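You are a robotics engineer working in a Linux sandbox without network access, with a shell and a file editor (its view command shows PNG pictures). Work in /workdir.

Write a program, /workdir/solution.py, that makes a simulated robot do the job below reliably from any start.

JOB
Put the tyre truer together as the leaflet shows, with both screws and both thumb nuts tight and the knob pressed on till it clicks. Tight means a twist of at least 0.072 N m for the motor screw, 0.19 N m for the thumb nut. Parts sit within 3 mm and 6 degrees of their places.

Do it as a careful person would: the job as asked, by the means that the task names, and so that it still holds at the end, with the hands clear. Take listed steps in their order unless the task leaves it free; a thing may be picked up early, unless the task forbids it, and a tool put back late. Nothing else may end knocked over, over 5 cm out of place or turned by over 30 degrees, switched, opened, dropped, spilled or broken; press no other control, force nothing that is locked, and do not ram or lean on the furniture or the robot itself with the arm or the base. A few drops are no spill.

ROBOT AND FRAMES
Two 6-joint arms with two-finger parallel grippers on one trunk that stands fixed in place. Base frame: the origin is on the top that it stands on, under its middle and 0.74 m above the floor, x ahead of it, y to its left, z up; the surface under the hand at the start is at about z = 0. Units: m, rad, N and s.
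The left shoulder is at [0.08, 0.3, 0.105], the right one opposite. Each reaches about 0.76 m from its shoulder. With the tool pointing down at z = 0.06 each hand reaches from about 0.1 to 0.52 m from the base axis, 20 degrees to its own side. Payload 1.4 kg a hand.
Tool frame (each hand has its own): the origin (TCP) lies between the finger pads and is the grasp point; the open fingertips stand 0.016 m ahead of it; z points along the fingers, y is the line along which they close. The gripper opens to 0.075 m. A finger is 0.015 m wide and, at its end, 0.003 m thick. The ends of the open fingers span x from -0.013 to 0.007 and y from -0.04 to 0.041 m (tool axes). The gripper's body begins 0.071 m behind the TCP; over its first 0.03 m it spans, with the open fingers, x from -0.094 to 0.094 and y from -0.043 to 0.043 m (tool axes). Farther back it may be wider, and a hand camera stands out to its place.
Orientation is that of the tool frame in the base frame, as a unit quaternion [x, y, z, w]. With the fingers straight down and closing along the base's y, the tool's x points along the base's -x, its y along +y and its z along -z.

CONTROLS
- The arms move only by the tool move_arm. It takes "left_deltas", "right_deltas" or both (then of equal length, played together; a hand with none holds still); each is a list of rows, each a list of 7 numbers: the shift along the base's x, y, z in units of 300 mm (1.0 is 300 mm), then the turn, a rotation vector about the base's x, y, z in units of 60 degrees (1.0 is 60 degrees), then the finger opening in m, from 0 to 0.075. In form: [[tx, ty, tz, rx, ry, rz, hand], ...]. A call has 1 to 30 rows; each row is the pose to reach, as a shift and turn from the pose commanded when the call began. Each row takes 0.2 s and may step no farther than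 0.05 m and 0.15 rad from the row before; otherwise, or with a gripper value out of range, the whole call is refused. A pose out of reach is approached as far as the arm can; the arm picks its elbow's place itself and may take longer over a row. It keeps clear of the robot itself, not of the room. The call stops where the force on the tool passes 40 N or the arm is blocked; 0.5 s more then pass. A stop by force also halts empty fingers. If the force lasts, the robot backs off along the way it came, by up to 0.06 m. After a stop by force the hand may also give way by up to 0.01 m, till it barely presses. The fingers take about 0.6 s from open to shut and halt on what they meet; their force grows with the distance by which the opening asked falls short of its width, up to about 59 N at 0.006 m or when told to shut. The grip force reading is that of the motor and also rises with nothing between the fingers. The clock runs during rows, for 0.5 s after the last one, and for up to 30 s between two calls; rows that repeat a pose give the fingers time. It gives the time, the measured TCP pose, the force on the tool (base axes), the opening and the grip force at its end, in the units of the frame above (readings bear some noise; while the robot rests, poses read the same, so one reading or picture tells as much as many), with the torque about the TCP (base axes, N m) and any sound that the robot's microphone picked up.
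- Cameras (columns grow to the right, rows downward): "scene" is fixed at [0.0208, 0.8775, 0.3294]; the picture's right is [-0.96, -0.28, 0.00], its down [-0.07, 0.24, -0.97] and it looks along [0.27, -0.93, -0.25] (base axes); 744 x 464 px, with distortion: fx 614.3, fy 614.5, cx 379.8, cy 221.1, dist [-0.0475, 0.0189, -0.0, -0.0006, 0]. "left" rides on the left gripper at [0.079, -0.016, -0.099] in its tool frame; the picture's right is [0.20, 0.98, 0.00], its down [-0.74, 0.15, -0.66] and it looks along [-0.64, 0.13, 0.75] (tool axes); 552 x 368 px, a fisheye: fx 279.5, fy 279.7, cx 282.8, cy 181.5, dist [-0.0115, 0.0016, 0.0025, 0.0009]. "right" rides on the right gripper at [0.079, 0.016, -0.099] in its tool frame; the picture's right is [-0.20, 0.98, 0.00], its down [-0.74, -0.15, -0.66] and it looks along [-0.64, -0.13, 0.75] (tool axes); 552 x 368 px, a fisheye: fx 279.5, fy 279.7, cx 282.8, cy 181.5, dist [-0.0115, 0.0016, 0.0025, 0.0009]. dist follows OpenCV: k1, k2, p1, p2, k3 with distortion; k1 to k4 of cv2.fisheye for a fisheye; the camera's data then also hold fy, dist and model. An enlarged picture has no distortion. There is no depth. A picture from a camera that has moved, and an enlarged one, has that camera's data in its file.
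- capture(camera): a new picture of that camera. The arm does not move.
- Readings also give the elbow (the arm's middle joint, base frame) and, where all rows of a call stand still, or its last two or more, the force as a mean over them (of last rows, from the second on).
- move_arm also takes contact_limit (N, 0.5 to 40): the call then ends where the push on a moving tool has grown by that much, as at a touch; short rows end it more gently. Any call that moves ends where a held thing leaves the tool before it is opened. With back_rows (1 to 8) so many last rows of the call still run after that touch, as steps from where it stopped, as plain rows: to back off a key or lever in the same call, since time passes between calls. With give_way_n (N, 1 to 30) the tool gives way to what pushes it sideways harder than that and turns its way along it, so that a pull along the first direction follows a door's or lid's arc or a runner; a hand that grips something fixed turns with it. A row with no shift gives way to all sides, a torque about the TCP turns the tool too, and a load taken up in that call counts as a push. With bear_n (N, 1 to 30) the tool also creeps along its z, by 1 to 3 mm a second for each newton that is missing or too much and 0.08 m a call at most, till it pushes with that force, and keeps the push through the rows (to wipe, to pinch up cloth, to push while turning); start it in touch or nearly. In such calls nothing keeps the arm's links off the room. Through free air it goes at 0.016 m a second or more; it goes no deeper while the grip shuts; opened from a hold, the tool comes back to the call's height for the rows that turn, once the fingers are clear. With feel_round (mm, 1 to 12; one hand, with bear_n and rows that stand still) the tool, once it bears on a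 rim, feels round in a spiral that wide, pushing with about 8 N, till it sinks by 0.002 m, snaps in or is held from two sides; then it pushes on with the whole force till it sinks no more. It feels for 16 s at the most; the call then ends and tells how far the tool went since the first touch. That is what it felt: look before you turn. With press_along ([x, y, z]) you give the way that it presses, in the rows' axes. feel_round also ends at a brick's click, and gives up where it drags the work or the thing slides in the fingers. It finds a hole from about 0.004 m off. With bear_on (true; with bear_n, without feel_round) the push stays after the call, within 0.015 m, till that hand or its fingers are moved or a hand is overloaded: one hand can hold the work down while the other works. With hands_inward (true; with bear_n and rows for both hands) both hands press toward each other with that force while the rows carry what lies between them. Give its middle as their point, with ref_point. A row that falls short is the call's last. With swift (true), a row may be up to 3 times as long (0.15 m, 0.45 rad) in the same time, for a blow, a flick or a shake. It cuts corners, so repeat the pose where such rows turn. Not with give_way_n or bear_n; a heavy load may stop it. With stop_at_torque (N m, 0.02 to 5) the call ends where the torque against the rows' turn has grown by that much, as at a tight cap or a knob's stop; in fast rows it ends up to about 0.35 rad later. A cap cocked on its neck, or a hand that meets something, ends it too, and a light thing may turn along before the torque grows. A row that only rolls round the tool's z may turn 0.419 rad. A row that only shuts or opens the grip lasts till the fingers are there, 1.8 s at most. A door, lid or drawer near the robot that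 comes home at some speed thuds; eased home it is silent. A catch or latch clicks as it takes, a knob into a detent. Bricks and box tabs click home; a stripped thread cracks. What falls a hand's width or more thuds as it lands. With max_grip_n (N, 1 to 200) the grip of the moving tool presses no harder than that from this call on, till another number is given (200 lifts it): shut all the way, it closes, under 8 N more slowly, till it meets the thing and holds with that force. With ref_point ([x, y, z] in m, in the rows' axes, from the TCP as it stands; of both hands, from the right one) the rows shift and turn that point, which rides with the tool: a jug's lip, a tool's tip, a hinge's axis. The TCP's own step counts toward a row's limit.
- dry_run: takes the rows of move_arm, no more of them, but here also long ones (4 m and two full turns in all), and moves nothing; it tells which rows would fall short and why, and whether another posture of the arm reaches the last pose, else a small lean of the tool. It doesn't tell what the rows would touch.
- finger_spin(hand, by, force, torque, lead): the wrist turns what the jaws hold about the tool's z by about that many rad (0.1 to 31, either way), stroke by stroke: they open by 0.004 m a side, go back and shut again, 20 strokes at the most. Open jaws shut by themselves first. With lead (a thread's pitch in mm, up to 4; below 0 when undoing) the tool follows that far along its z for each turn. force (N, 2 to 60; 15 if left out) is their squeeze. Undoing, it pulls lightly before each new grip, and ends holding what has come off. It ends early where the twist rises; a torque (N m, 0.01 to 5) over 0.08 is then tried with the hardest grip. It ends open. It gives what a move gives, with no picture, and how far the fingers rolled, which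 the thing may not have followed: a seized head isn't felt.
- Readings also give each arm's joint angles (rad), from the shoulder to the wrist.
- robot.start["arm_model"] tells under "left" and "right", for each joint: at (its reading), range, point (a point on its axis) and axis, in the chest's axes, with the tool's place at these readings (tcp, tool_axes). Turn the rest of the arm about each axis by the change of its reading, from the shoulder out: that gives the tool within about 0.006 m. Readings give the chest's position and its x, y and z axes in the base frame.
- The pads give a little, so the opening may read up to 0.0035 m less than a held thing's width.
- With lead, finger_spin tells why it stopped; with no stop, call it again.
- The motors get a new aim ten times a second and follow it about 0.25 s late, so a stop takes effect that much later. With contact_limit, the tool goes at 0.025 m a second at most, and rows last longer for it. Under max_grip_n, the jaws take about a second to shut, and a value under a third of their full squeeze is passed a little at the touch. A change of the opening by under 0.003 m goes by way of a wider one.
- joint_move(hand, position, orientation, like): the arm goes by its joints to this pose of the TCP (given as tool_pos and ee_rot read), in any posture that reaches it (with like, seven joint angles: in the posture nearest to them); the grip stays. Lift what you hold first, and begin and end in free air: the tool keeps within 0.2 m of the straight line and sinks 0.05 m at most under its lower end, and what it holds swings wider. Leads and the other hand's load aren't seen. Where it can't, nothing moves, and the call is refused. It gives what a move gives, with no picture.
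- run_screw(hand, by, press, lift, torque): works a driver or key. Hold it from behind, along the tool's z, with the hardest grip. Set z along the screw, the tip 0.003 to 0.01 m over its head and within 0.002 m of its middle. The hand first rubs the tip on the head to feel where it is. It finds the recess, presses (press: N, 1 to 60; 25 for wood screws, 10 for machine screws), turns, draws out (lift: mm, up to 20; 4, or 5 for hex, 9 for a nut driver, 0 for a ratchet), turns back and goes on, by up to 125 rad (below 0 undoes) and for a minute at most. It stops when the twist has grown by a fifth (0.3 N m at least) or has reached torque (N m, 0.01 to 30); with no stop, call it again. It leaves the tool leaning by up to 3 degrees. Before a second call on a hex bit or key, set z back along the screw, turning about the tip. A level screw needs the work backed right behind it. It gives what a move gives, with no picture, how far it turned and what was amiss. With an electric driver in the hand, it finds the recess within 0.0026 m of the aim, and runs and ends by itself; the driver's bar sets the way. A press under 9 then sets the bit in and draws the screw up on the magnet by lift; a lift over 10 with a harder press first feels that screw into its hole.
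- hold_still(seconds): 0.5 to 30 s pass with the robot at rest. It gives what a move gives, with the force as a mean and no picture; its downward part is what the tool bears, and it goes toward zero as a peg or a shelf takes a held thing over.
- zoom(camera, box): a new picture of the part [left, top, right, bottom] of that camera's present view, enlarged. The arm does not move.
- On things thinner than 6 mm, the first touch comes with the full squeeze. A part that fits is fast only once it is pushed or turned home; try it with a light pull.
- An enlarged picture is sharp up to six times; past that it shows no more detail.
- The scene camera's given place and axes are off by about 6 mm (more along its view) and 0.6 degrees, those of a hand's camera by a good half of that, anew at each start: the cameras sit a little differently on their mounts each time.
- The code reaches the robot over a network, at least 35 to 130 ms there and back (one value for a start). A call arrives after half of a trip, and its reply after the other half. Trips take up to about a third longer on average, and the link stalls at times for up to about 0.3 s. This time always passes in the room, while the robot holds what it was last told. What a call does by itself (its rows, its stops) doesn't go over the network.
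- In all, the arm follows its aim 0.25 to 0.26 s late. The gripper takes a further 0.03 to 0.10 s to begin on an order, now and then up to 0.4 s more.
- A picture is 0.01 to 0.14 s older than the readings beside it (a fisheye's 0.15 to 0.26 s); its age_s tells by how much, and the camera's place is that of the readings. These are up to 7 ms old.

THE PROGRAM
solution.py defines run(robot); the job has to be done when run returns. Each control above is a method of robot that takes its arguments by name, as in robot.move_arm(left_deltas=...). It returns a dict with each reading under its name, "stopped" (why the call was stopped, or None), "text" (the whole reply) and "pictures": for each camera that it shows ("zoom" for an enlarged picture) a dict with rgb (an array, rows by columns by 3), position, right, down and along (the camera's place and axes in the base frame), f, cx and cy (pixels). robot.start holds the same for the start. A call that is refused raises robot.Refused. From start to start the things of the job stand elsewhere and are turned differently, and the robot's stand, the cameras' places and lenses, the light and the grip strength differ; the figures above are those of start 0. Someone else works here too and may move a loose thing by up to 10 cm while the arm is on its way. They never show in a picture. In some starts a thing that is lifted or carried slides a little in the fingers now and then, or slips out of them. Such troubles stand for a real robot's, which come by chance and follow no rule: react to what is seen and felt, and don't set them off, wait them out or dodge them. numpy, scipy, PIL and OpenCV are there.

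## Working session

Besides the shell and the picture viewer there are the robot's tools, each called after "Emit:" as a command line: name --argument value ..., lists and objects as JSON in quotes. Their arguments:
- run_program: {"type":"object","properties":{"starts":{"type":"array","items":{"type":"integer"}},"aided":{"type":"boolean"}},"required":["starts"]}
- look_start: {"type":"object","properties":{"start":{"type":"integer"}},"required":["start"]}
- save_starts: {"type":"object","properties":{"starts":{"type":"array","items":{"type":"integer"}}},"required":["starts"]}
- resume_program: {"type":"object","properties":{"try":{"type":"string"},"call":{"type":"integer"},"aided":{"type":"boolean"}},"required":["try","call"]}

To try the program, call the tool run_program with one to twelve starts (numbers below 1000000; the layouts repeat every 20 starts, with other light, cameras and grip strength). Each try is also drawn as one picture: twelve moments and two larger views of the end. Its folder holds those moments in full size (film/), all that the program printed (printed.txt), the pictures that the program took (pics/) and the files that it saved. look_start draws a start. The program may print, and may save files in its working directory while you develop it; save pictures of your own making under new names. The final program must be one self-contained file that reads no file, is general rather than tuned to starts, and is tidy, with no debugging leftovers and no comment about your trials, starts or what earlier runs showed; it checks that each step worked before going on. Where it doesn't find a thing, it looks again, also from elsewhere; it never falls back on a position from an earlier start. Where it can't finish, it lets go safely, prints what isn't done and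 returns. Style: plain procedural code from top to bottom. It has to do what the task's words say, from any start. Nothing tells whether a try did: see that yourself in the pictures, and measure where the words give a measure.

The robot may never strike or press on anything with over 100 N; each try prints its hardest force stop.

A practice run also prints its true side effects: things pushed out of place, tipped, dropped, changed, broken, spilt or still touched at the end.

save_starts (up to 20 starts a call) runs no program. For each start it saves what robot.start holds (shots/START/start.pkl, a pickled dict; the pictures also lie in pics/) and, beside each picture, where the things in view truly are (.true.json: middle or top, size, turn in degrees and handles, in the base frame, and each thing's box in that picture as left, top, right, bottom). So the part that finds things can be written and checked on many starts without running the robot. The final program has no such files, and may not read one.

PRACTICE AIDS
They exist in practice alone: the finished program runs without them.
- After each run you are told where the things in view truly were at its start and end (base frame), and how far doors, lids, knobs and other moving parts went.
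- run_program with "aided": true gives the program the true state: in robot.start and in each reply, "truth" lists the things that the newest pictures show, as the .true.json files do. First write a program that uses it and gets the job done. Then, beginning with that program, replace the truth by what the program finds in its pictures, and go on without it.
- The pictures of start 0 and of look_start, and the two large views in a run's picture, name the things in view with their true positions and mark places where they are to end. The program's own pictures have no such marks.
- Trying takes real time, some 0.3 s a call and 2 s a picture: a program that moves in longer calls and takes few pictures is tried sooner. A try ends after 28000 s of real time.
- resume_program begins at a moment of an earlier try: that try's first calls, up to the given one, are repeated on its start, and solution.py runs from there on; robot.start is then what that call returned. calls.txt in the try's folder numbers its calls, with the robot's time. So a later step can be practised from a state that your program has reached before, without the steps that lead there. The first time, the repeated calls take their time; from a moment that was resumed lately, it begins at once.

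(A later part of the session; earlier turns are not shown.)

```bash
cd /workdir; cat mod/a_geom.py mod/b_see.py
```

```text
import cv2
import numpy as np
from scipy.spatial import ConvexHull
from scipy.spatial.transform import Rotation

# ---------------------------------------------------------------- poses and arm kinematics

SIDE = {'left': 1.0, 'right': -1.0}
JOINT_LOW = np.array([-2.5, -1.53, -1.15, -3.107, -1.53, -2.059])
JOINT_HIGH = np.array([2.5, 2.05, 1.479, -0.035, 1.53, 2.059])
FLIP = np.diag([-1.0, 1.0, -1.0])
UP = np.array([0.0, 0.0, 1.0])
MM = 0.001
MAT_Z = 0.006


def rx(a):
    c, s = np.cos(a), np.sin(a)
    return np.array([[1, 0, 0], [0, c, -s], [0, s, c]])


def ry(a):
    c, s = np.cos(a), np.sin(a)
    return np.array([[c, 0, s], [0, 1, 0], [-s, 0, c]])


def rz(a):
    c, s = np.cos(a), np.sin(a)
    return np.array([[c, -s, 0], [s, c, 0], [0, 0, 1]])


def turn(v):
    return cv2.Rodrigues(np.array(v, float))[0]


def rotvec(R):
    return Rotation.from_matrix(R).as_rotvec()


def pose(R=np.eye(3), p=(0, 0, 0)):
    T = np.eye(4)
    T[:3, :3], T[:3, 3] = R, p
    return T


def inv(T):
    return pose(T[:3, :3].T, -T[:3, :3].T @ T[:3, 3])


def apply(T, P):
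    return np.asarray(P) @ T[:3, :3].T + T[:3, 3]


def shifted(T, v):
    return pose(T[:3, :3], T[:3, 3] + v)


def nudge(T, d):
    """T shifted by d[:3] and turned by d[3:] about its own origin, in the outer axes."""
    return pose(turn(d[3:]) @ T[:3, :3], T[:3, 3] + d[:3])


def offset(A, B):
    """The nudge that takes B to A."""
    return np.r_[A[:3, 3] - B[:3, 3], rotvec(A[:3, :3] @ B[:3, :3].T)]


def swung(T, centre, v):
    """T turned by the rotation vector v about a point."""
    R = turn(v)
    return pose(R, centre - R @ centre) @ T


def heading(T):
    return np.arctan2(T[1, 0], T[0, 0])


def tilt(T):
    return np.arccos(np.clip(T[2, 2], -1, 1))


def norm(v):
    return np.linalg.norm(v, axis=-1)


def shoulder(hand):
    return np.array([0.06, 0.3 * SIDE[hand], 0.105])


def chain(hand, a):
    """Tool pose, joint points and joint axes at the joint angles a."""
    R0, p0 = rz(a[0]), shoulder(hand)
    R1, p1 = R0 @ ry(a[1]), p0 + R0[:, 0] * 0.02
    R2, p2 = R1 @ ry(a[2]), p1 + R1[:, 2] * 0.264
    R3, p3 = R2 @ ry(a[3]), p2 + R2 @ [0.245, 0, 0.06]
    R5, p4 = R3 @ rx(a[4]) @ rz(a[5]), p3 - R3[:, 2] * 0.074
    T = pose(R5 @ FLIP, p4 + R5 @ [-0.044, 0, -0.1665])
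    return T, np.array([p0, p1, p2, p3, p4, p4]), np.array([R0[:, 2], R0[:, 1], R0[:, 1], R0[:, 1], R3[:, 0], R5[:, 2]])


def fk(hand, a):
    return chain(hand, a)[0]


def ik(hand, T):
    """Joint angles for a tool pose, or None beyond the arm's length."""
    R5 = T[:3, :3] @ FLIP
    w = T[:3, 3] - R5 @ [-0.044, 0, -0.1665] - shoulder(hand)
    a0 = np.arctan2(w[1], w[0])
    M = rz(-a0) @ R5
    pitch = np.arctan2(M[0, 2], M[2, 2])
    r, z = np.hypot(w[0], w[1]) - 0.02 + 0.074 * np.sin(pitch), w[2] + 0.074 * np.cos(pitch)
    upper, fore = 0.264, np.hypot(0.245, 0.06)
    c = (r * r + z * z - upper ** 2 - fore ** 2) / (2 * upper * fore)
    if abs(c) > 1:
        return None
    a1 = np.arctan2(r, z) - np.arctan2(fore * np.sqrt(1 - c * c), upper + fore * c)
    a2 = np.arccos(c) - np.arctan2(0.245, 0.06)
    return np.array([a0, a1, a2, pitch - a1 - a2, -np.arcsin(np.clip(M[1, 2], -1, 1)), np.arctan2(M[1, 0], M[1, 1])])


def hand_pose(p, yaw=0.0, lean=0.0, toward=0.0):
    """Fingers down at p, then tipped by lean so that they point along the bearing toward."""
    return pose(rz(toward) @ ry(-lean) @ rz(yaw - toward) @ FLIP, p)


def bearing(hand, p):
    d = p[:2] - shoulder(hand)[:2]
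    return np.arctan2(d[1], d[0])


# ---------------------------------------------------------------- pictures and the mat's grid

GRID = 0.05

link, arms, mat, world = {}, {}, {}, {}


def project(pic, P):
    """Pixels of points given in the camera's axes."""
    return P[..., :2] / np.maximum(P[..., 2:], MM) * pic['f'] + [pic['cx'], pic['cy']]


def tool_of(pic):
    return pic['T'] @ inv(arms[pic['hand']]['mount'])


def sample(img, uv):
    m = uv.reshape(uv.shape[0], -1, 2).astype(np.float32)
    return cv2.remap(img, m[..., 0], m[..., 1], cv2.INTER_LINEAR).reshape(uv.shape[:-1] + img.shape[2:])


def inside(pic, uv, margin=3):
    return ((uv > margin) & (uv < np.array(pic['rgb'].shape[1::-1]) - 1 - margin)).all(-1)


def mat_mask(pic):
    f = cv2.GaussianBlur(pic['rgb'].astype(np.float32), (0, 0), 1.0) + 8
    green = np.minimum(np.log(f[..., 1] / f[..., 0]) - 0.12, np.log(f[..., 1] / f[..., 2]))
    return ((green > 0.03) & (f[..., 1] > 38)).astype(np.uint8)


def top_view(pic, img, T, corner, size, res, z=MAT_Z):
    """The picture as seen from above on the plane at z; rows run along x, columns along y."""
    K = np.array([[pic['f'], 0, pic['cx']], [0, pic['f'], pic['cy']], [0, 0, 1]])
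    H = K @ (inv(T) @ np.array([[0, res, corner[0]], [res, 0, corner[1]], [0, 0, z], [0, 0, 1]]))[:3]
    out = cv2.warpPerspective(img, H, (size[1], size[0]), flags=cv2.INTER_LINEAR | cv2.WARP_INVERSE_MAP)
    out[H[2, 0] * np.arange(size[1]) + H[2, 1] * np.arange(size[0])[:, None] + H[2, 2] < 0.01] = 0
    return out


def grid_points(pic, T):
    """Points on the mat's heavy lines: rays in camera axes, the axis across each line, strength."""
    n, corner = 520, T[:2, 3] - 0.26
    light = top_view(pic, np.log(pic['rgb'][..., :2].astype(np.float32).mean(2) + 10), T, corner, (n, n), MM)
    clear = cv2.erode(top_view(pic, mat_mask(pic), T, corner, (n, n), MM), np.ones((9, 9), np.uint8), borderValue=0) > 0
    rays, axes, power = [], [], []
    for axis, (img, ok) in enumerate([(light, clear), (light.T.copy(), clear.T)]):
        s = cv2.GaussianBlur(img, (9, 7), sigmaX=3, sigmaY=0.7)
        ridge = np.minimum(s - np.roll(s, 3, 0), s - np.roll(s, -3, 0))
        before, after = np.roll(s, 1, 0), np.roll(s, -1, 0)
        peak = ok & (s > before) & (s >= after) & (ridge > 0.012) & (np.arange(n) % 3 == 0)
        i, j = np.nonzero(peak & (ridge >= cv2.dilate(ridge * ok, np.ones((27, 1), np.uint8))))
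        fine = i + 0.5 * (before - after)[i, j] / (before + after - 2 * s)[i, j]
        xy = np.c_[fine, j] if axis == 0 else np.c_[j, fine]
        rays.append(apply(inv(T), np.c_[xy * MM + corner, np.full(len(i), MAT_Z)]))
        axes.append(np.full(len(i), axis))
        power.append(np.minimum(ridge[i, j], 0.08))
    return np.vstack(rays), np.concatenate(axes), np.concatenate(power)


def fit_grid(pic, T, origin):
    """Camera pose near T that puts the heavy lines on the grid through origin, and its information matrix."""
    prior, total = np.diag(np.repeat([0.012 ** -2, 0.06 ** -2], 3)), np.zeros(6)
    coarse = [(8, 0.12), (8, 0.14), (6, 0.17), (5, 0.2), (4, 0.3), (3, 0.3), (2, 0.3), (1, 0.3)]
    fine = [(2, 0.3), (1, 0.3), (0.7, 0.3), (0.5, 0.3), (0.5, 0.3)]
    for stages in (coarse, fine):
        rays, axis, power = grid_points(pic, T)
        if len(rays) < 60:
            return None
        k = np.arange(len(axis))
        for tolerance, radius in stages:
            v = rays @ T[:3, :3].T
            v *= ((MAT_Z - T[2, 3]) / v[:, 2])[:, None]
            flat = norm(v[:, :2])
            w = power / 0.05 * np.exp(-(flat / max(radius, np.percentile(flat, 30))) ** 4)
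            across = (v + T[:3, 3])[k, axis] - origin[axis]
            if not total.any():
                wave = w * np.exp(2j * np.pi * across / GRID)
                phase = np.array([np.angle(wave[axis == a].sum()) for a in (0, 1)]) / (2 * np.pi) * GRID
                T, across = shifted(T, np.r_[-phase, 0]), across - phase[axis]
            error = (across + GRID / 2) % GRID - GRID / 2
            n = np.eye(3)[axis]
            n[:, 2] = -v[k, axis] / v[:, 2]
            J = np.c_[n, np.cross(v, n)]
            sigma = 0.006 * norm(v) * norm(n) * (1 + tolerance / 2)
            w = w / (1 + (error / (tolerance * MM)) ** 2) ** 2 / sigma ** 2
            H = J.T @ (J * w[:, None])
            step = -np.linalg.solve(H + prior, J.T @ (w * error) + prior @ total)
            T, total = nudge(T, step), total + step
    good = np.abs(error) < MM
    if min((good & (axis == a)).sum() for a in (0, 1)) < 40 or power[good].sum() < 0.6 * power.sum():
        return None
    return T, H


# ---------------------------------------------------------------- solids and their outlines (sizes in mm)

def box(x0, x1, y0, y1, z0, z1, look=''):
    return dict(kind='box', lo=np.array([x0, y0, z0]) * MM, hi=np.array([x1, y1, z1]) * MM, look=look)


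def rod(axis, at, a0, a1, r0, r1=None, look=''):
    """A cylinder or cone along one of the axes."""
    return dict(kind='rod', axis=axis, c=np.insert(np.array(at, float), axis, 0) * MM, a=(a0 * MM, a1 * MM),
                r=(r0 * MM, (r0 if r1 is None else r1) * MM), look=look)


def hole(at, z, r):
    return dict(kind='hole', c=np.array([*at, z]) * MM, r=r * MM, look='')


def line(a, b):
    return dict(kind='line', a=np.array(a) * MM, b=np.array(b) * MM, look='')


def hull(points):
    """A convex solid whose outline is not used."""
    points = np.array(points) * MM
    return dict(kind='hull', points=points, planes=np.unique(ConvexHull(points).equations.round(6), axis=0), look='')


def moved(model, T):
    """Boxes, rods and holes at an upright pose that is turned by whole quarters."""
    out = []
    for solid in map(dict, model):
        if solid['kind'] == 'box':
            solid['lo'], solid['hi'] = np.sort(apply(T, [solid['lo'], solid['hi']]), 0)
        else:
            solid['c'] = apply(T, solid['c'])
        if solid['kind'] == 'rod':
            way = T[:3, solid['axis']]
            k = solid['axis'] = int(np.abs(way).argmax())
            solid['a'], solid['r'] = zip(*sorted(zip(np.array(solid['a']) * way[k] + solid['c'][k], solid['r'])))
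            solid['c'][k] = 0
        out.append(solid)
    return out


def corners(solid):
    """Points that span a solid."""
    if solid['kind'] == 'box':
        return np.where(np.indices((2, 2, 2)).reshape(3, -1).T, solid['hi'], solid['lo'])
    if solid['kind'] == 'rod':
        E, k, t = np.eye(3), solid['axis'], np.arange(16)[:, None] * np.pi / 8
        ring = np.cos(t) * E[(k + 1) % 3] + np.sin(t) * E[(k + 2) % 3]
        return np.vstack([solid['c'] + a * E[k] + r * ring for a, r in zip(solid['a'], solid['r'])])
    return solid.get('points', np.zeros((0, 3)))


def span(model):
    return np.vstack([corners(solid) for solid in model])


def distance(solid, P):
    """How far points lie outside a solid."""
    if solid['kind'] == 'box':
        d = np.maximum(solid['lo'] - P, P - solid['hi'])
    elif solid['kind'] == 'rod':
        k = solid['axis']
        d = np.c_[norm(np.delete(P - solid['c'], k, 1)) - max(solid['r']),
                  np.maximum(solid['a'][0] - P[:, k], P[:, k] - solid['a'][1])]
    elif solid['kind'] == 'hull':
        return (P @ solid['planes'][:, :3].T + solid['planes'][:, 3]).max(1)
    else:
        return np.full(len(P), np.inf)
    return norm(np.maximum(d, 0)) + np.minimum(d.max(1), 0)


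def paint(img, pic, model, O, value, grow=0.0):
    """Fill in where the picture shows a model."""
    for solid in model:
        P = apply(inv(pic['T']) @ O, corners(solid))
        P = P[P[:, 2] > 0.005]
        if len(P) > 2:
            rim = cv2.convexHull(np.clip(project(pic, P), -9999, 9999).round().astype(np.int32))
            cv2.fillConvexPoly(img, rim, value)
            cv2.polylines(img, [rim], True, value, int(np.clip(2 * grow * pic['f'] / P[:, 2].mean(), 1, 99)))


def spaced(length, gap, least=1):
    n = max(least, int(length / gap + 0.4137))
    return (np.arange(n)[:, None] + 0.5) / n


def outline(solid, eye, gap):
    """Points and tangents of those edges of a solid that face the eye."""
    E, points, tangents = np.eye(3), [np.zeros((0, 3))], [np.zeros((0, 3))]

    def segment(a, b):
        u = spaced(norm(b - a), gap)
        points.append(a + u * (b - a))
        tangents.append(np.tile((b - a) / norm(b - a), (len(u), 1)))

    def circle(centre, axis, r, facing):
        t = 2 * np.pi * spaced(2 * np.pi * r, gap, 16)
        n = np.cos(t) * E[(axis + 1) % 3] + np.sin(t) * E[(axis + 2) % 3]
        n = n[facing(centre + r * n, n)]
        points.append(centre + r * n)
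        tangents.append(np.cross(E[axis], n))

    if solid['kind'] == 'line':
        segment(solid['a'], solid['b'])
    elif solid['kind'] == 'hole' and eye[2] > solid['c'][2]:
        circle(solid['c'], 2, solid['r'], lambda p, n: np.ones(len(p), bool))
    elif solid['kind'] == 'box':
        ends, front = np.array([solid['lo'], solid['hi']]), np.array([eye < solid['lo'], eye > solid['hi']])
        for k in range(3):
            i, j = (k + 1) % 3, (k + 2) % 3
            for si, sj in ((0, 0), (0, 1), (1, 0), (1, 1)):
                if front[si, i] or front[sj, j]:
                    corner = ends[si, i] * E[i] + ends[sj, j] * E[j]
                    segment(corner + ends[0, k] * E[k], corner + ends[1, k] * E[k])
    elif solid['kind'] == 'rod':
        k, (a0, a1), (r0, r1) = solid['axis'], solid['a'], solid['r']
        slope, foot, head = (r0 - r1) / (a1 - a0), solid['c'] + a0 * E[k], solid['c'] + a1 * E[k]
        for centre, r, cap in ((foot, r0, eye[k] < a0), (head, r1, eye[k] > a1)):
            circle(centre, k, r, lambda p, n: cap | (((eye - p) * (n + slope * E[k])).sum(1) > 0))
        v, i, j = eye - foot, (k + 1) % 3, (k + 2) % 3
        c = (r0 - slope * v[k]) / max(np.hypot(v[i], v[j]), 1e-6)
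        for t in np.arctan2(v[j], v[i]) + np.arccos(c) * np.array([-1, 1]) if abs(c) < 0.95 else ():
            n = np.cos(t) * E[i] + np.sin(t) * E[j]
            segment(foot + r0 * n, head + r1 * n)
    return np.vstack(points), np.vstack(tangents)


def entry(solid, eye, D, grow=0.0):
    """Where the rays eye + t D first enter a solid; inf for those that miss it."""
    with np.errstate(divide='ignore', invalid='ignore'):
        if solid['kind'] == 'box':
            a, b = (solid['lo'] - grow - eye) / D, (solid['hi'] + grow - eye) / D
            t0, t1 = np.minimum(a, b).max(1), np.maximum(a, b).min(1)
        elif solid['kind'] == 'rod':
            k = solid['axis']
            o, d = np.delete(eye - solid['c'], k), np.delete(D, k, 1)
            A, B = (d * d).sum(1), d @ o
            root = np.sqrt(B * B - A * (o @ o - (min(solid['r']) + grow) ** 2))
            a, b = (solid['a'][0] - grow - eye[k]) / D[:, k], (solid['a'][1] + grow - eye[k]) / D[:, k]
            t0, t1 = np.maximum((-B - root) / A, np.minimum(a, b)), np.minimum((-B + root) / A, np.maximum(a, b))
        elif solid['kind'] == 'hull':
            rate = D @ solid['planes'][:, :3].T
            t = (grow - solid['planes'] @ np.r_[eye, 1]) / rate
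            t0, t1 = np.where(rate < 0, t, -np.inf).max(1), np.where(rate > 0, t, np.inf).min(1)
        else:
            return np.full(len(D), np.inf)
        return np.where((t0 < t1) & (t0 > 0), t0, np.inf)


def hidden(model, O, eye, P, grow):
    """Which of the points P the model at the pose O hides from the eye."""
    eye, P = apply(inv(O), eye), apply(inv(O), P)
    out = np.zeros(len(P), bool)
    for solid in model:
        out |= entry(solid, eye, P - eye, grow) < 1
    return out


def seen_edges(pic, model, O, others, gap):
    """Points and tangents, in the model's axes, of the edges that the picture shows."""
    eye = pic['T'][:3, 3]
    parts = [outline(s, apply(inv(O), eye), gap) for s in model if s['look'] != 'vague']
    P, tangent = np.vstack([q[0] for q in parts]), np.vstack([q[1] for q in parts])
    ok = inside(pic, project(pic, apply(inv(pic['T']) @ O, P)), 6)
    P, tangent = P[ok], tangent[ok]
    ok = ~hidden(model, O, eye, apply(O, P), -0.2 * MM)
    for other, at in [*others, (pic['fingers'], tool_of(pic))]:
        ok &= ~hidden(other, at, eye, apply(O, P), 0.4 * MM)
    return P[ok], tangent[ok]


def image_normals(pic, P, tangent):
    uv = project(pic, P)
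    t = project(pic, P + 1e-4 * tangent) - uv
    return uv, np.stack([-t[..., 1], t[..., 0]], -1) / (norm(t)[..., None] + 1e-12)


def tone(pic):
    if 'tone' not in pic:
        pic['tone'] = cv2.GaussianBlur(np.sqrt(pic['rgb'].astype(np.float32) / 255), (0, 0), 0.7)
    return pic['tone']


def find_edges(pic, uv, normal, reach):
    """Offset along its normal, in pixels, and strength of the likeliest edge near each point."""
    s = np.arange(-reach - 1.5, reach + 1.75, 0.5)
    along = np.c_[-normal[:, 1], normal[:, 0]]
    spots = (uv[:, None, None] + s[:, None, None] * normal[:, None, None]
             + np.array([-2.0, 0, 2.0])[:, None] * along[:, None, None])
    profile = sample(tone(pic), spots).mean(2)
    step, s = norm(profile[:, 4:] - profile[:, :-4]), s[2:-2]
    peak = np.zeros_like(step, bool)
    peak[:, 1:-1] = (step[:, 1:-1] > step[:, :-2]) & (step[:, 1:-1] >= step[:, 2:])
    score = np.where(peak, np.sqrt(step) * np.exp(-0.5 * (s / (0.7 * reach)) ** 2), 0)
    j, k = np.clip(score.argmax(1), 1, len(s) - 2), np.arange(len(uv))
    a, b, c = step[k, j - 1], step[k, j], step[k, j + 1]
    return s[j] + 0.25 * np.clip((a - c) / np.minimum(a + c - 2 * b, -1e-6), -2, 2), np.where(score.max(1) > 0, b, 0)


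def fit_edges(pics, model, O, spread, reaches=(2, 1.4, 1, 0.7, 0.5, 0.4), others=(), gap=MM, anchor=None):
    """Pose of a model near O from its edges, and the share of them that the pictures bear out.

    spread: how far (m, rad; outer axes) the pose may be from the anchor. reaches: search widths in mm.
    """
    anchor = O if anchor is None else anchor
    prior, share = np.diag(np.maximum(spread, 1e-7) ** -2.0), 0.0
    for stage, reach in enumerate(reaches):
        if stage % 3 == 0:
            edges = [seen_edges(pic, model, O, others, gap) for pic in pics]
        H, g, found = prior.copy(), -prior @ offset(O, anchor), []
        for pic, (P, tangent) in zip(pics, edges):
            if len(P) < 4:
                continue
            M = inv(pic['T']) @ O
            Q = apply(M, P)
            uv, normal = image_normals(pic, Q, tangent @ M[:3, :3].T)
            scale = pic['f'] / np.median(Q[:, 2])
            width = max(reach * MM * scale, 2.0)
            error, strength = find_edges(pic, uv, normal, width)
            push = np.c_[normal, -(normal * Q[:, :2]).sum(1) / Q[:, 2]] * (pic['f'] / Q[:, 2:]) @ pic['T'][:3, :3].T
            J = np.c_[push, np.cross(P @ O[:3, :3].T, push)]
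            w = np.clip((strength - 0.02) / 0.1, 0, 1) / (1 + (error / (0.35 * width)) ** 2) ** 2
            w /= 1 + (0.25 * MM * scale) ** 2
            H, g = H + J.T @ (J * w[:, None]), g + J.T @ (w * error)
            found.append((strength > 0.03) & (np.abs(error) < max(0.25 * MM * scale, 1.0)))
        if not found:
            return O, 0.0
        O, share = nudge(O, np.linalg.solve(H, g)), np.concatenate(found).mean()
    return O, share


def search_edges(pics, model, poses, others=(), gap=MM, blur=0.4):
    """Of many poses close together, the one whose outline lies best on the pictures' edges."""
    stack, score = np.array(poses), np.zeros(len(poses))
    middle = poses[np.argmin(norm(stack[:, :3, 3] - stack[:, :3, 3].mean(0)))]
    for pic in pics:
        P, tangent = seen_edges(pic, model, middle, others, gap)
        if len(P) < 4:
            continue
        M = inv(pic['T']) @ middle
        normal = image_normals(pic, apply(M, P), tangent @ M[:3, :3].T)[1]
        width = max(blur * MM * pic['f'] / np.median(apply(M, P)[:, 2]), 1.0)
        img = cv2.GaussianBlur(tone(pic), (0, 0), 0.6 * width)
        M = inv(pic['T']) @ stack
        uv = project(pic, P @ M[:, :3, :3].transpose(0, 2, 1) + M[:, None, :3, 3])
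        contrast = norm(sample(img, uv + width * normal) - sample(img, uv - width * normal))
        score += (np.sqrt(np.minimum(contrast, 0.3)) * inside(pic, uv, width + 1)).sum(1)
    return poses[int(score.argmax())]
```

```bash
cd /workdir; cat mod/c_arm.py mod/d_parts.py
```

```text
# ---------------------------------------------------------------- the arms and where they truly are

OPEN = 0.075
FISHEYE_SIZE = (552, 368)
# Errors of one arm: joint offsets, joint sag per N m, shift and turn of its foot, shift and turn of its tool.
ARM_SPREAD = np.r_[[0.03] * 6, 0.004, 0.008, 0.02, 0.02, [0.003] * 3, [0.004] * 3, [0.002] * 3, [0.008] * 3]
MAT_SPREAD = np.array([0.025, 0.025, 0.03])
FIX_NOISE = np.diag(np.repeat([0.6 * MM, 0.002], 3) ** 2)
TIP_LINES = [((5.25, -0.05, 15.5), (-5.67, -0.2, 14.85)), ((-5.67, -0.2, 14.85), (-27.1, 0.35, -9)),
             ((6, 2.92, 14), (6, 7.09, -9)), ((5.25, 1.35, 16.5), (5.25, 2.55, 16.4))]
FINGER = [(16.5, -6, 5.5, 2.6), (-9, -27, 8, 7.1), (-50, -80, 9, 24)]


class Trouble(Exception):
    """A step that cannot be done as things stand."""


def connect(robot):
    link.update(robot=robot, reply=robot.start, heard='')
    mat.update(origin=None, errors=np.zeros(2 * len(ARM_SPREAD) + 3), fixes=[],
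               doubt=np.diag(np.r_[ARM_SPREAD, ARM_SPREAD, MAT_SPREAD] ** 2))
    for hand in SIDE:
        pic = robot.start['pictures'][hand]
        u, _, v = np.linalg.svd(np.array([pic['right'], pic['down'], pic['along']]).T)
        arms[hand] = dict(aim=read_pose(hand), jaws=OPEN, lens=(pic['f'], pic['cx'], pic['cy']), trim=np.zeros(6),
                          mount=inv(read_pose(hand)) @ pose(u @ v, pic['position']), fixed_at=np.zeros(6),
                          lead=np.zeros(6), side=1, load=None, parked=False)


def reading(hand, name):
    return np.array(link['reply'][hand + '_' + name])


def read_pose(hand):
    return pose(Rotation.from_quat(reading(hand, 'ee_rot')).as_matrix(), reading(hand, 'tool_pos'))


def gravity_load(hand, a):
    """Torques that the arm's weight puts on the four joints that sag."""
    T, at, axis = chain(hand, a)
    masses = [(1.5, (at[1] + at[2]) / 2), (1.0, (at[2] + at[3]) / 2), (0.4, at[3]), (1.0, 0.6 * at[4] + 0.4 * T[:3, 3])]
    return np.array([sum(9.8 * m * (axis[j, 1] * (p - at[j])[0] - axis[j, 0] * (p - at[j])[1]) for m, p in masses[j - 1:])
                     for j in (1, 2, 3, 4)])


def arm_errors(hand):
    """One arm's share of the estimated errors: its joints', the pose of its foot and that of its tool."""
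    e, m = mat['errors'][(hand == 'right') * len(ARM_SPREAD):], mat['errors'][-3:]
    foot = pose(rz(m[2]), [m[0], m[1], 0]) @ shifted(swung(np.eye(4), shoulder(hand), e[13:16]), e[10:13])
    return e[:6], e[6:10], foot, nudge(np.eye(4), e[16:22])


def true_pose(hand, a):
    """Where the tool is at the read angles a, and how that pose depends on the errors."""
    (bias, sag, foot, tool), load = arm_errors(hand), gravity_load(hand, a)
    T, at, axis = chain(hand, a + bias + np.r_[0, sag * load, 0])
    T, at, axis = foot @ T @ tool, apply(foot, at), axis @ foot[:3, :3].T
    joints = np.vstack([np.cross(axis, T[:3, 3] - at).T, axis.T])
    whole = np.eye(6)
    whole[:3, 3:] = np.cross(np.eye(3), T[:3, 3] - shoulder(hand)).T
    J, first = np.zeros((6, len(mat['errors']))), (hand == 'right') * len(ARM_SPREAD)
    J[:, first:first + len(ARM_SPREAD)] = np.c_[joints, joints[:, 1:5] * load, whole, np.kron(np.eye(2), T[:3, :3])]
    J[:, -3:] = np.c_[np.eye(6)[:, :2], np.r_[np.cross(UP, T[:3, 3]), UP]]
    return T, J


def angles_for(hand, T):
    """Read joint angles at which the tool truly has the pose T, or None."""
    bias, sag, foot, tool = arm_errors(hand)
    a = ik(hand, inv(foot) @ T @ inv(tool))
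    return None if a is None else a - bias - np.r_[0, sag * gravity_load(hand, a - bias), 0]


def spare(hand, T):
    """How far the joint nearest to its limit is from it at the pose T."""
    a = angles_for(hand, T)
    return -1.0 if a is None else np.minimum(a - JOINT_LOW, JOINT_HIGH - a).min()


def read_angles(hand):
    a = ik(hand, read_pose(hand))
    if a is None:
        q, s = reading(hand, 'joint angles'), SIDE[hand]
        a = np.array([-s * q[0], q[1], q[3] - np.pi / 2, q[4] - np.pi / 2, s * (q[5] - np.pi / 2), s * q[6]])
    return a


def tool_pose(hand):
    """Best estimate of the tool's true pose; near the last fix, that fix decides."""
    a, arm = read_angles(hand), arms[hand]
    near = np.exp(-(norm(a - arm['fixed_at']) / 0.4) ** 2)
    return nudge(true_pose(hand, a)[0], near * arm['trim'])


CELLS = [GRID * np.array([i, j, 0, 0, 0, 0]) for i in (0, -1, 1) for j in (0, -1, 1)]


def solve_errors():
    """Fit the arms' errors to all fixes."""
    A = np.diag(np.r_[ARM_SPREAD, ARM_SPREAD, MAT_SPREAD] ** -2)
    g = -A @ mat['errors']
    for taken in mat['fixes']:
        expected, J = true_pose(taken['hand'], taken['angles'])
        r = offset(taken['camera'] @ inv(arms[taken['hand']]['mount']), expected)
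        A, g = A + J.T @ taken['weight'] @ J, g + r @ taken['weight'] @ J
    mat['doubt'] = np.linalg.inv(A)
    mat['errors'] = mat['errors'] + mat['doubt'] @ g


def learn(hand, T, H):
    """Take in a measured tool pose, whose place is known only to whole cells of the grid."""
    a, noise = read_angles(hand), np.linalg.inv(H) + FIX_NOISE
    expected, J = true_pose(hand, a)
    r = offset(T, expected) + np.array(CELLS)
    misfit = (r @ np.linalg.inv(J @ mat['doubt'] @ J.T + noise) * r).sum(1)
    if misfit.min() > 300:
        return False
    T = nudge(T, CELLS[misfit.argmin()])
    if all(taken['hand'] != hand or norm(taken['angles'] - a) > 0.2 for taken in mat['fixes']):
        mat['fixes'].append(dict(hand=hand, angles=a, camera=T @ arms[hand]['mount'], weight=np.linalg.inv(noise)))
        solve_errors()
        solve_errors()
    residue = offset(T, true_pose(hand, a)[0])
    arms[hand].update(trim=np.linalg.solve(H + np.linalg.inv(4 * FIX_NOISE), H @ residue), fixed_at=a)
    return True


def finger_solids(gap):
    return [hull([(x, s * (y + gap / MM / 2), z) for z, x0, x1, thick in FINGER[i:i + 2] for x in (x0, x1) for y in (0, thick)])
            for s in (-1, 1) for i in (0, 1)]


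def place_picture(pic, hand):
    mount = arms[hand]['mount']
    pic.update(hand=hand, T=tool_pose(hand) @ mount, fingers=finger_solids(max(reading(hand, 'finger_gap'), 0) + MM))
    return pic


def zoom(hand, centre, half):
    """An enlarged picture; centre and half width are slopes from the camera's axis."""
    f, cx, cy = arms[hand]['lens']
    rim = np.array(centre) + half * np.array([[-1, 0], [1, 0], [0, -1], [0, 1]])
    r = np.maximum(norm(rim), 1e-6)[:, None]
    px = rim / r * np.arctan(r) * f + [cx, cy]
    size = FISHEYE_SIZE
    low, high = np.clip(px.min(0), 0, np.array(size) - 40), np.clip(px.max(0), 40, size)
    reply = link['robot'].zoom(camera=hand, box=[float(v) for v in (*low, *high)])
    return place_picture(dict(reply['pictures']['zoom']), hand)


def look_at(hand, p, radius):
    c = apply(inv(tool_pose(hand) @ arms[hand]['mount']), p)
    return zoom(hand, c[:2] / c[2], max(radius / c[2], 0.165))


def fix(hand):
    """A wide picture, with the camera's pose measured on the mat's grid where enough of that shows."""
    pic = zoom(hand, (0, -0.05), 0.8)
    found = fit_grid(pic, pic['T'], np.zeros(2) if mat['origin'] is None else mat['origin'])
    pic['fixed'] = False
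    if found:
        T, H = found
        if mat['origin'] is None:
            mat['origin'] = pic['T'][:2, 3] - T[:2, 3]
            T = shifted(T, np.r_[mat['origin'], 0])
        tool, lever = T @ inv(arms[hand]['mount']), np.eye(6)
        lever[:3, 3:] = np.cross(np.eye(3), T[:3, 3] - tool[:3, 3]).T
        pic['fixed'] = learn(hand, tool, lever.T @ H @ lever + np.eye(6))
    return place_picture(pic, hand)


def fingertip_offset(hand):
    """How far the open fingertips are, in the hand's own picture, from where its mount puts them."""
    mount = arms[hand]['mount']
    tip = apply(inv(mount), [0, 0, 0.008])
    pic = dict(zoom(hand, tip[:2] / tip[2], 0.42), T=mount, fingers=[])
    model = [line(*[(x, s * (y + OPEN / MM / 2), z) for x, y, z in ends]) for s in (-1, 1) for ends in TIP_LINES]
    steps = np.arange(-10.5, 10.6, 0.75) * MM
    tries = [pose(p=mount[:3, :3] @ [x, y, z]) for x in steps for y in steps for z in steps[::2]]
    O = search_edges([pic], model, tries)
    O, share = fit_edges([pic], model, O, [0.005] * 3 + [0] * 3, (0.8, 0.6, 0.4, 0.3), gap=0.5 * MM)
    return O[:3, 3], share


def play(hand, aims, jaws=None, **options):
    """Run through commanded poses, one a row; False if that was cut short."""
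    arm = arms[hand]
    arm.update(jaws=arm['jaws'] if jaws is None else float(np.clip(jaws, 0, OPEN)), parked=False)
    for first in range(0, len(aims), 30):
        part = aims[first:first + 30]
        rows = [[*map(float, offset(T, arm['aim']) / np.repeat([0.3, np.pi / 3], 3)), arm['jaws']] for T in part]
        reply = link['robot'].move_arm(**{hand + '_deltas': rows}, **options)
        link.update(reply=reply, heard=link['heard'] + str(reply.get('heard') or ''))
        arm['aim'] = part[-1]
        if reply.get('heard'): say('HEARD', reply['heard'])  # dev
        if reply['stopped'] or any('out of reach' in key for key in reply):
            say('CUT', reply['stopped'], {k: v for k, v in reply.items() if 'reach' in k}, 'aim', ik(hand, part[-1]), 'read', read_angles(hand))  # dev
            arm['aim'] = read_pose(hand)
            return False
    return True


def between(A, B, step=0.045, angle=0.14):
    """Poses after A, up to B, along a straight line."""
    d = offset(B, A)
    n = int(max(norm(d[:3]) / step, norm(d[3:]) / angle)) + 1
    return [nudge(A, d * i / n) for i in range(1, n + 1)]


def glide(hand, stops, jaws=None, step=0.045, **options):
    """Run in straight lines through commanded poses."""
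    starts = [arms[hand]['aim'], *stops]
    return play(hand, [T for A, B in zip(starts, stops) for T in between(A, B, step)], jaws, **options)


def command(hand, T):
    """The command that stands for a true pose, with the lead that the arm has been found to need here."""
    a = angles_for(hand, T)
    if a is None:
        raise Trouble('a pose is out of reach')
    return nudge(fk(hand, a), arms[hand]['lead'])


def set_jaws(hand, jaws, rows=3, **options):
    play(hand, [arms[hand]['aim']] * rows, jaws, **options)
    return float(reading(hand, 'finger_gap'))


# ---------------------------------------------------------------- the kit (mm; each part stands on z = 0)

def mirrored(make):
    return [solid for s in (-1, 1) for solid in make(s)]


def dowel(at):
    return [rod(2, at, 16, 25, 2.5, look='metal'), rod(2, at, 25, 27, 2.5, 1.3, 'metal')]


def post(s):
    y = sorted((21 * s, 31 * s))
    return [box(-18.8, 6, *y, 16, 39.7, 'red'), box(-18.8, -13.3, *y, 39.7, 46, 'red'), box(-8.5, 6, *y, 39.7, 46, 'red'),
            rod(2, (-1, 26 * s), 46, 73.2, 2.5, look='metal'), rod(2, (-1, 26 * s), 73.2, 74, 2.5, 2.15, 'metal')]


def wheel(s):
    return [rod(0, (0, 15.8), *sorted((31.5 * s, 36 * s)), 4.3, look='metal'),
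            rod(0, (0, 15.8), *sorted((36 * s, 47 * s)), 11.3, look='dark')]


MODEL = {
    'bed': [box(-66, 66, -82, 82, 0, 16, 'metal'), box(20, 59, 36, 78, 16, 35.5, 'dark'),
            rod(2, (39, 57), 35.5, 44, 3, look='metal'), rod(2, (39, 57), 44, 46, 3, 1.8, 'metal'),
            hole((52, -18), 16, 2.3), hole((52, -58), 16, 2.3), *mirrored(post),
            *dowel((20, -62)), *dowel((52, -38)), *dowel((-36, 38)), *dowel((-36, -38))],
    'knob': [rod(2, (0, 0), 0, 16, 11, look='metal')],
    'motor': [box(-32, 32, -41.3, 8, 0, 4.5, 'red'), *[hole(at, 4.5, 2.7) for at in ((-20, 0), (0, 0), (20, 0), (24, -32))],
              box(-28, 6, -37.5, -20.5, 4.5, 17.6, 'red'), rod(0, (-29, 26), -41.3, -34.8, 17.6, look='metal'),
              rod(0, (-29, 26), -30, -22, 14.1, look='metal'), rod(0, (-29, 26), -22, -2, 14.2, look='yellow'),
              rod(0, (-29, 26), -2, 6, 14.1, look='metal'), rod(0, (-29, 26), 6, 12, 13.4, look='dark')],
    'screw': [rod(2, (0, 0), 0, 1, 1.5, 2.5, 'vague'), rod(2, (0, 0), 1, 10.8, 2.55, look='metal'),
              rod(2, (0, 0), 10.8, 13.8, 4.5, look='metal'), rod(2, (0, 0), 13.8, 15, 4.5, 3.63, 'metal'), hole((0, 0), 15, 2.88)],
    'spindle': [rod(0, (0, 15.8), -3.2, 3.2, 15.8, look='metal'), rod(0, (0, 15.8), -31.5, 31.5, 2, look='metal'),
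                *mirrored(wheel)],
    'clamp': [box(-35, 35, -12.5, 12.5, 12.1, 18.7, 'red'), box(-32, -20, -12, 12, 0, 12.1, 'red'),
              box(20, 32, -12, 12, 0, 12.1, 'red'), hole((-26, 5.5), 18.7, 2.8), hole((26, 5.5), 18.7, 2.8)],
    'nut': [rod(2, (0, 0), 0, 4, 6, look='vague'), rod(2, (0, 0), 4, 14.2, 12.3, look='brass'), hole((0, 0), 14.2, 2.5)],
    'block': [box(-54, 54, -9.4, 9.4, 0, 37.5, 'dark'), box(-54, -30, -0.4, 13.7, 12, 38.3, 'orange'),
              box(30, 54, -0.4, 13.7, 12, 38.3, 'orange')],
}
# A point on the axis of each round part, and that axis.
ROUND = {'knob': ((0, 0, 0), UP), 'screw': ((0, 0, 0), UP), 'nut': ((0, 0, 0), UP), 'spindle': ((0, 0, 15.8 * MM), (1, 0, 0))}
BOARD = np.array([0.165, 0.43])
# On and round the board: the screwdriver in its stand, three holders, the leaflet and the walls.
FIXTURES = [box(-2.5, 42.5, 267.5, 312.5, 0, 33), rod(2, (19, 294), 33, 97, 20), box(-82, -58, 121, 189, 0, 5),
            box(67, 83, -221, -213, 0, 24), box(67, 83, -177, -169, 0, 24),
            hull([(x, y, z) for y in (-250, 250) for x, z in ((170, -6), (363, 260), (400, -6))]),
            box(-400, 500, -700, -590, -6, 900), box(370, 500, -700, 700, -6, 900)]
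# The robot's own feet and mast, in the base frame.
FEET = [rod(2, (30, 0), 0, 70, 52), rod(2, (30, 0), 70, 500, 25), *mirrored(lambda s: [
    box(20, 100, 300 * s - 102, 300 * s + 102, 0, 8), rod(2, (60, 300 * s), 0, 150, 45)])]


def on_bed(x, y, z, degrees=-90):
    return pose(rz(np.radians(degrees)), np.array([x, y, z]) * MM)


# The leaflet's steps: each part with its seat on the bed.
STEPS = [('knob', on_bed(39, 57, 36.2)), ('motor', on_bed(52, -38, 16)), ('screw', on_bed(52, -18, 10)),
         ('screw', on_bed(52, -58, 10)), ('spindle', on_bed(-10.9, 0, 25.9)), ('clamp', on_bed(-6.5, 0, 47.8)),
         ('nut', on_bed(-1, 26, 67)), ('nut', on_bed(-1, -26, 67)), ('block', on_bed(-36, 0, 16))]
```

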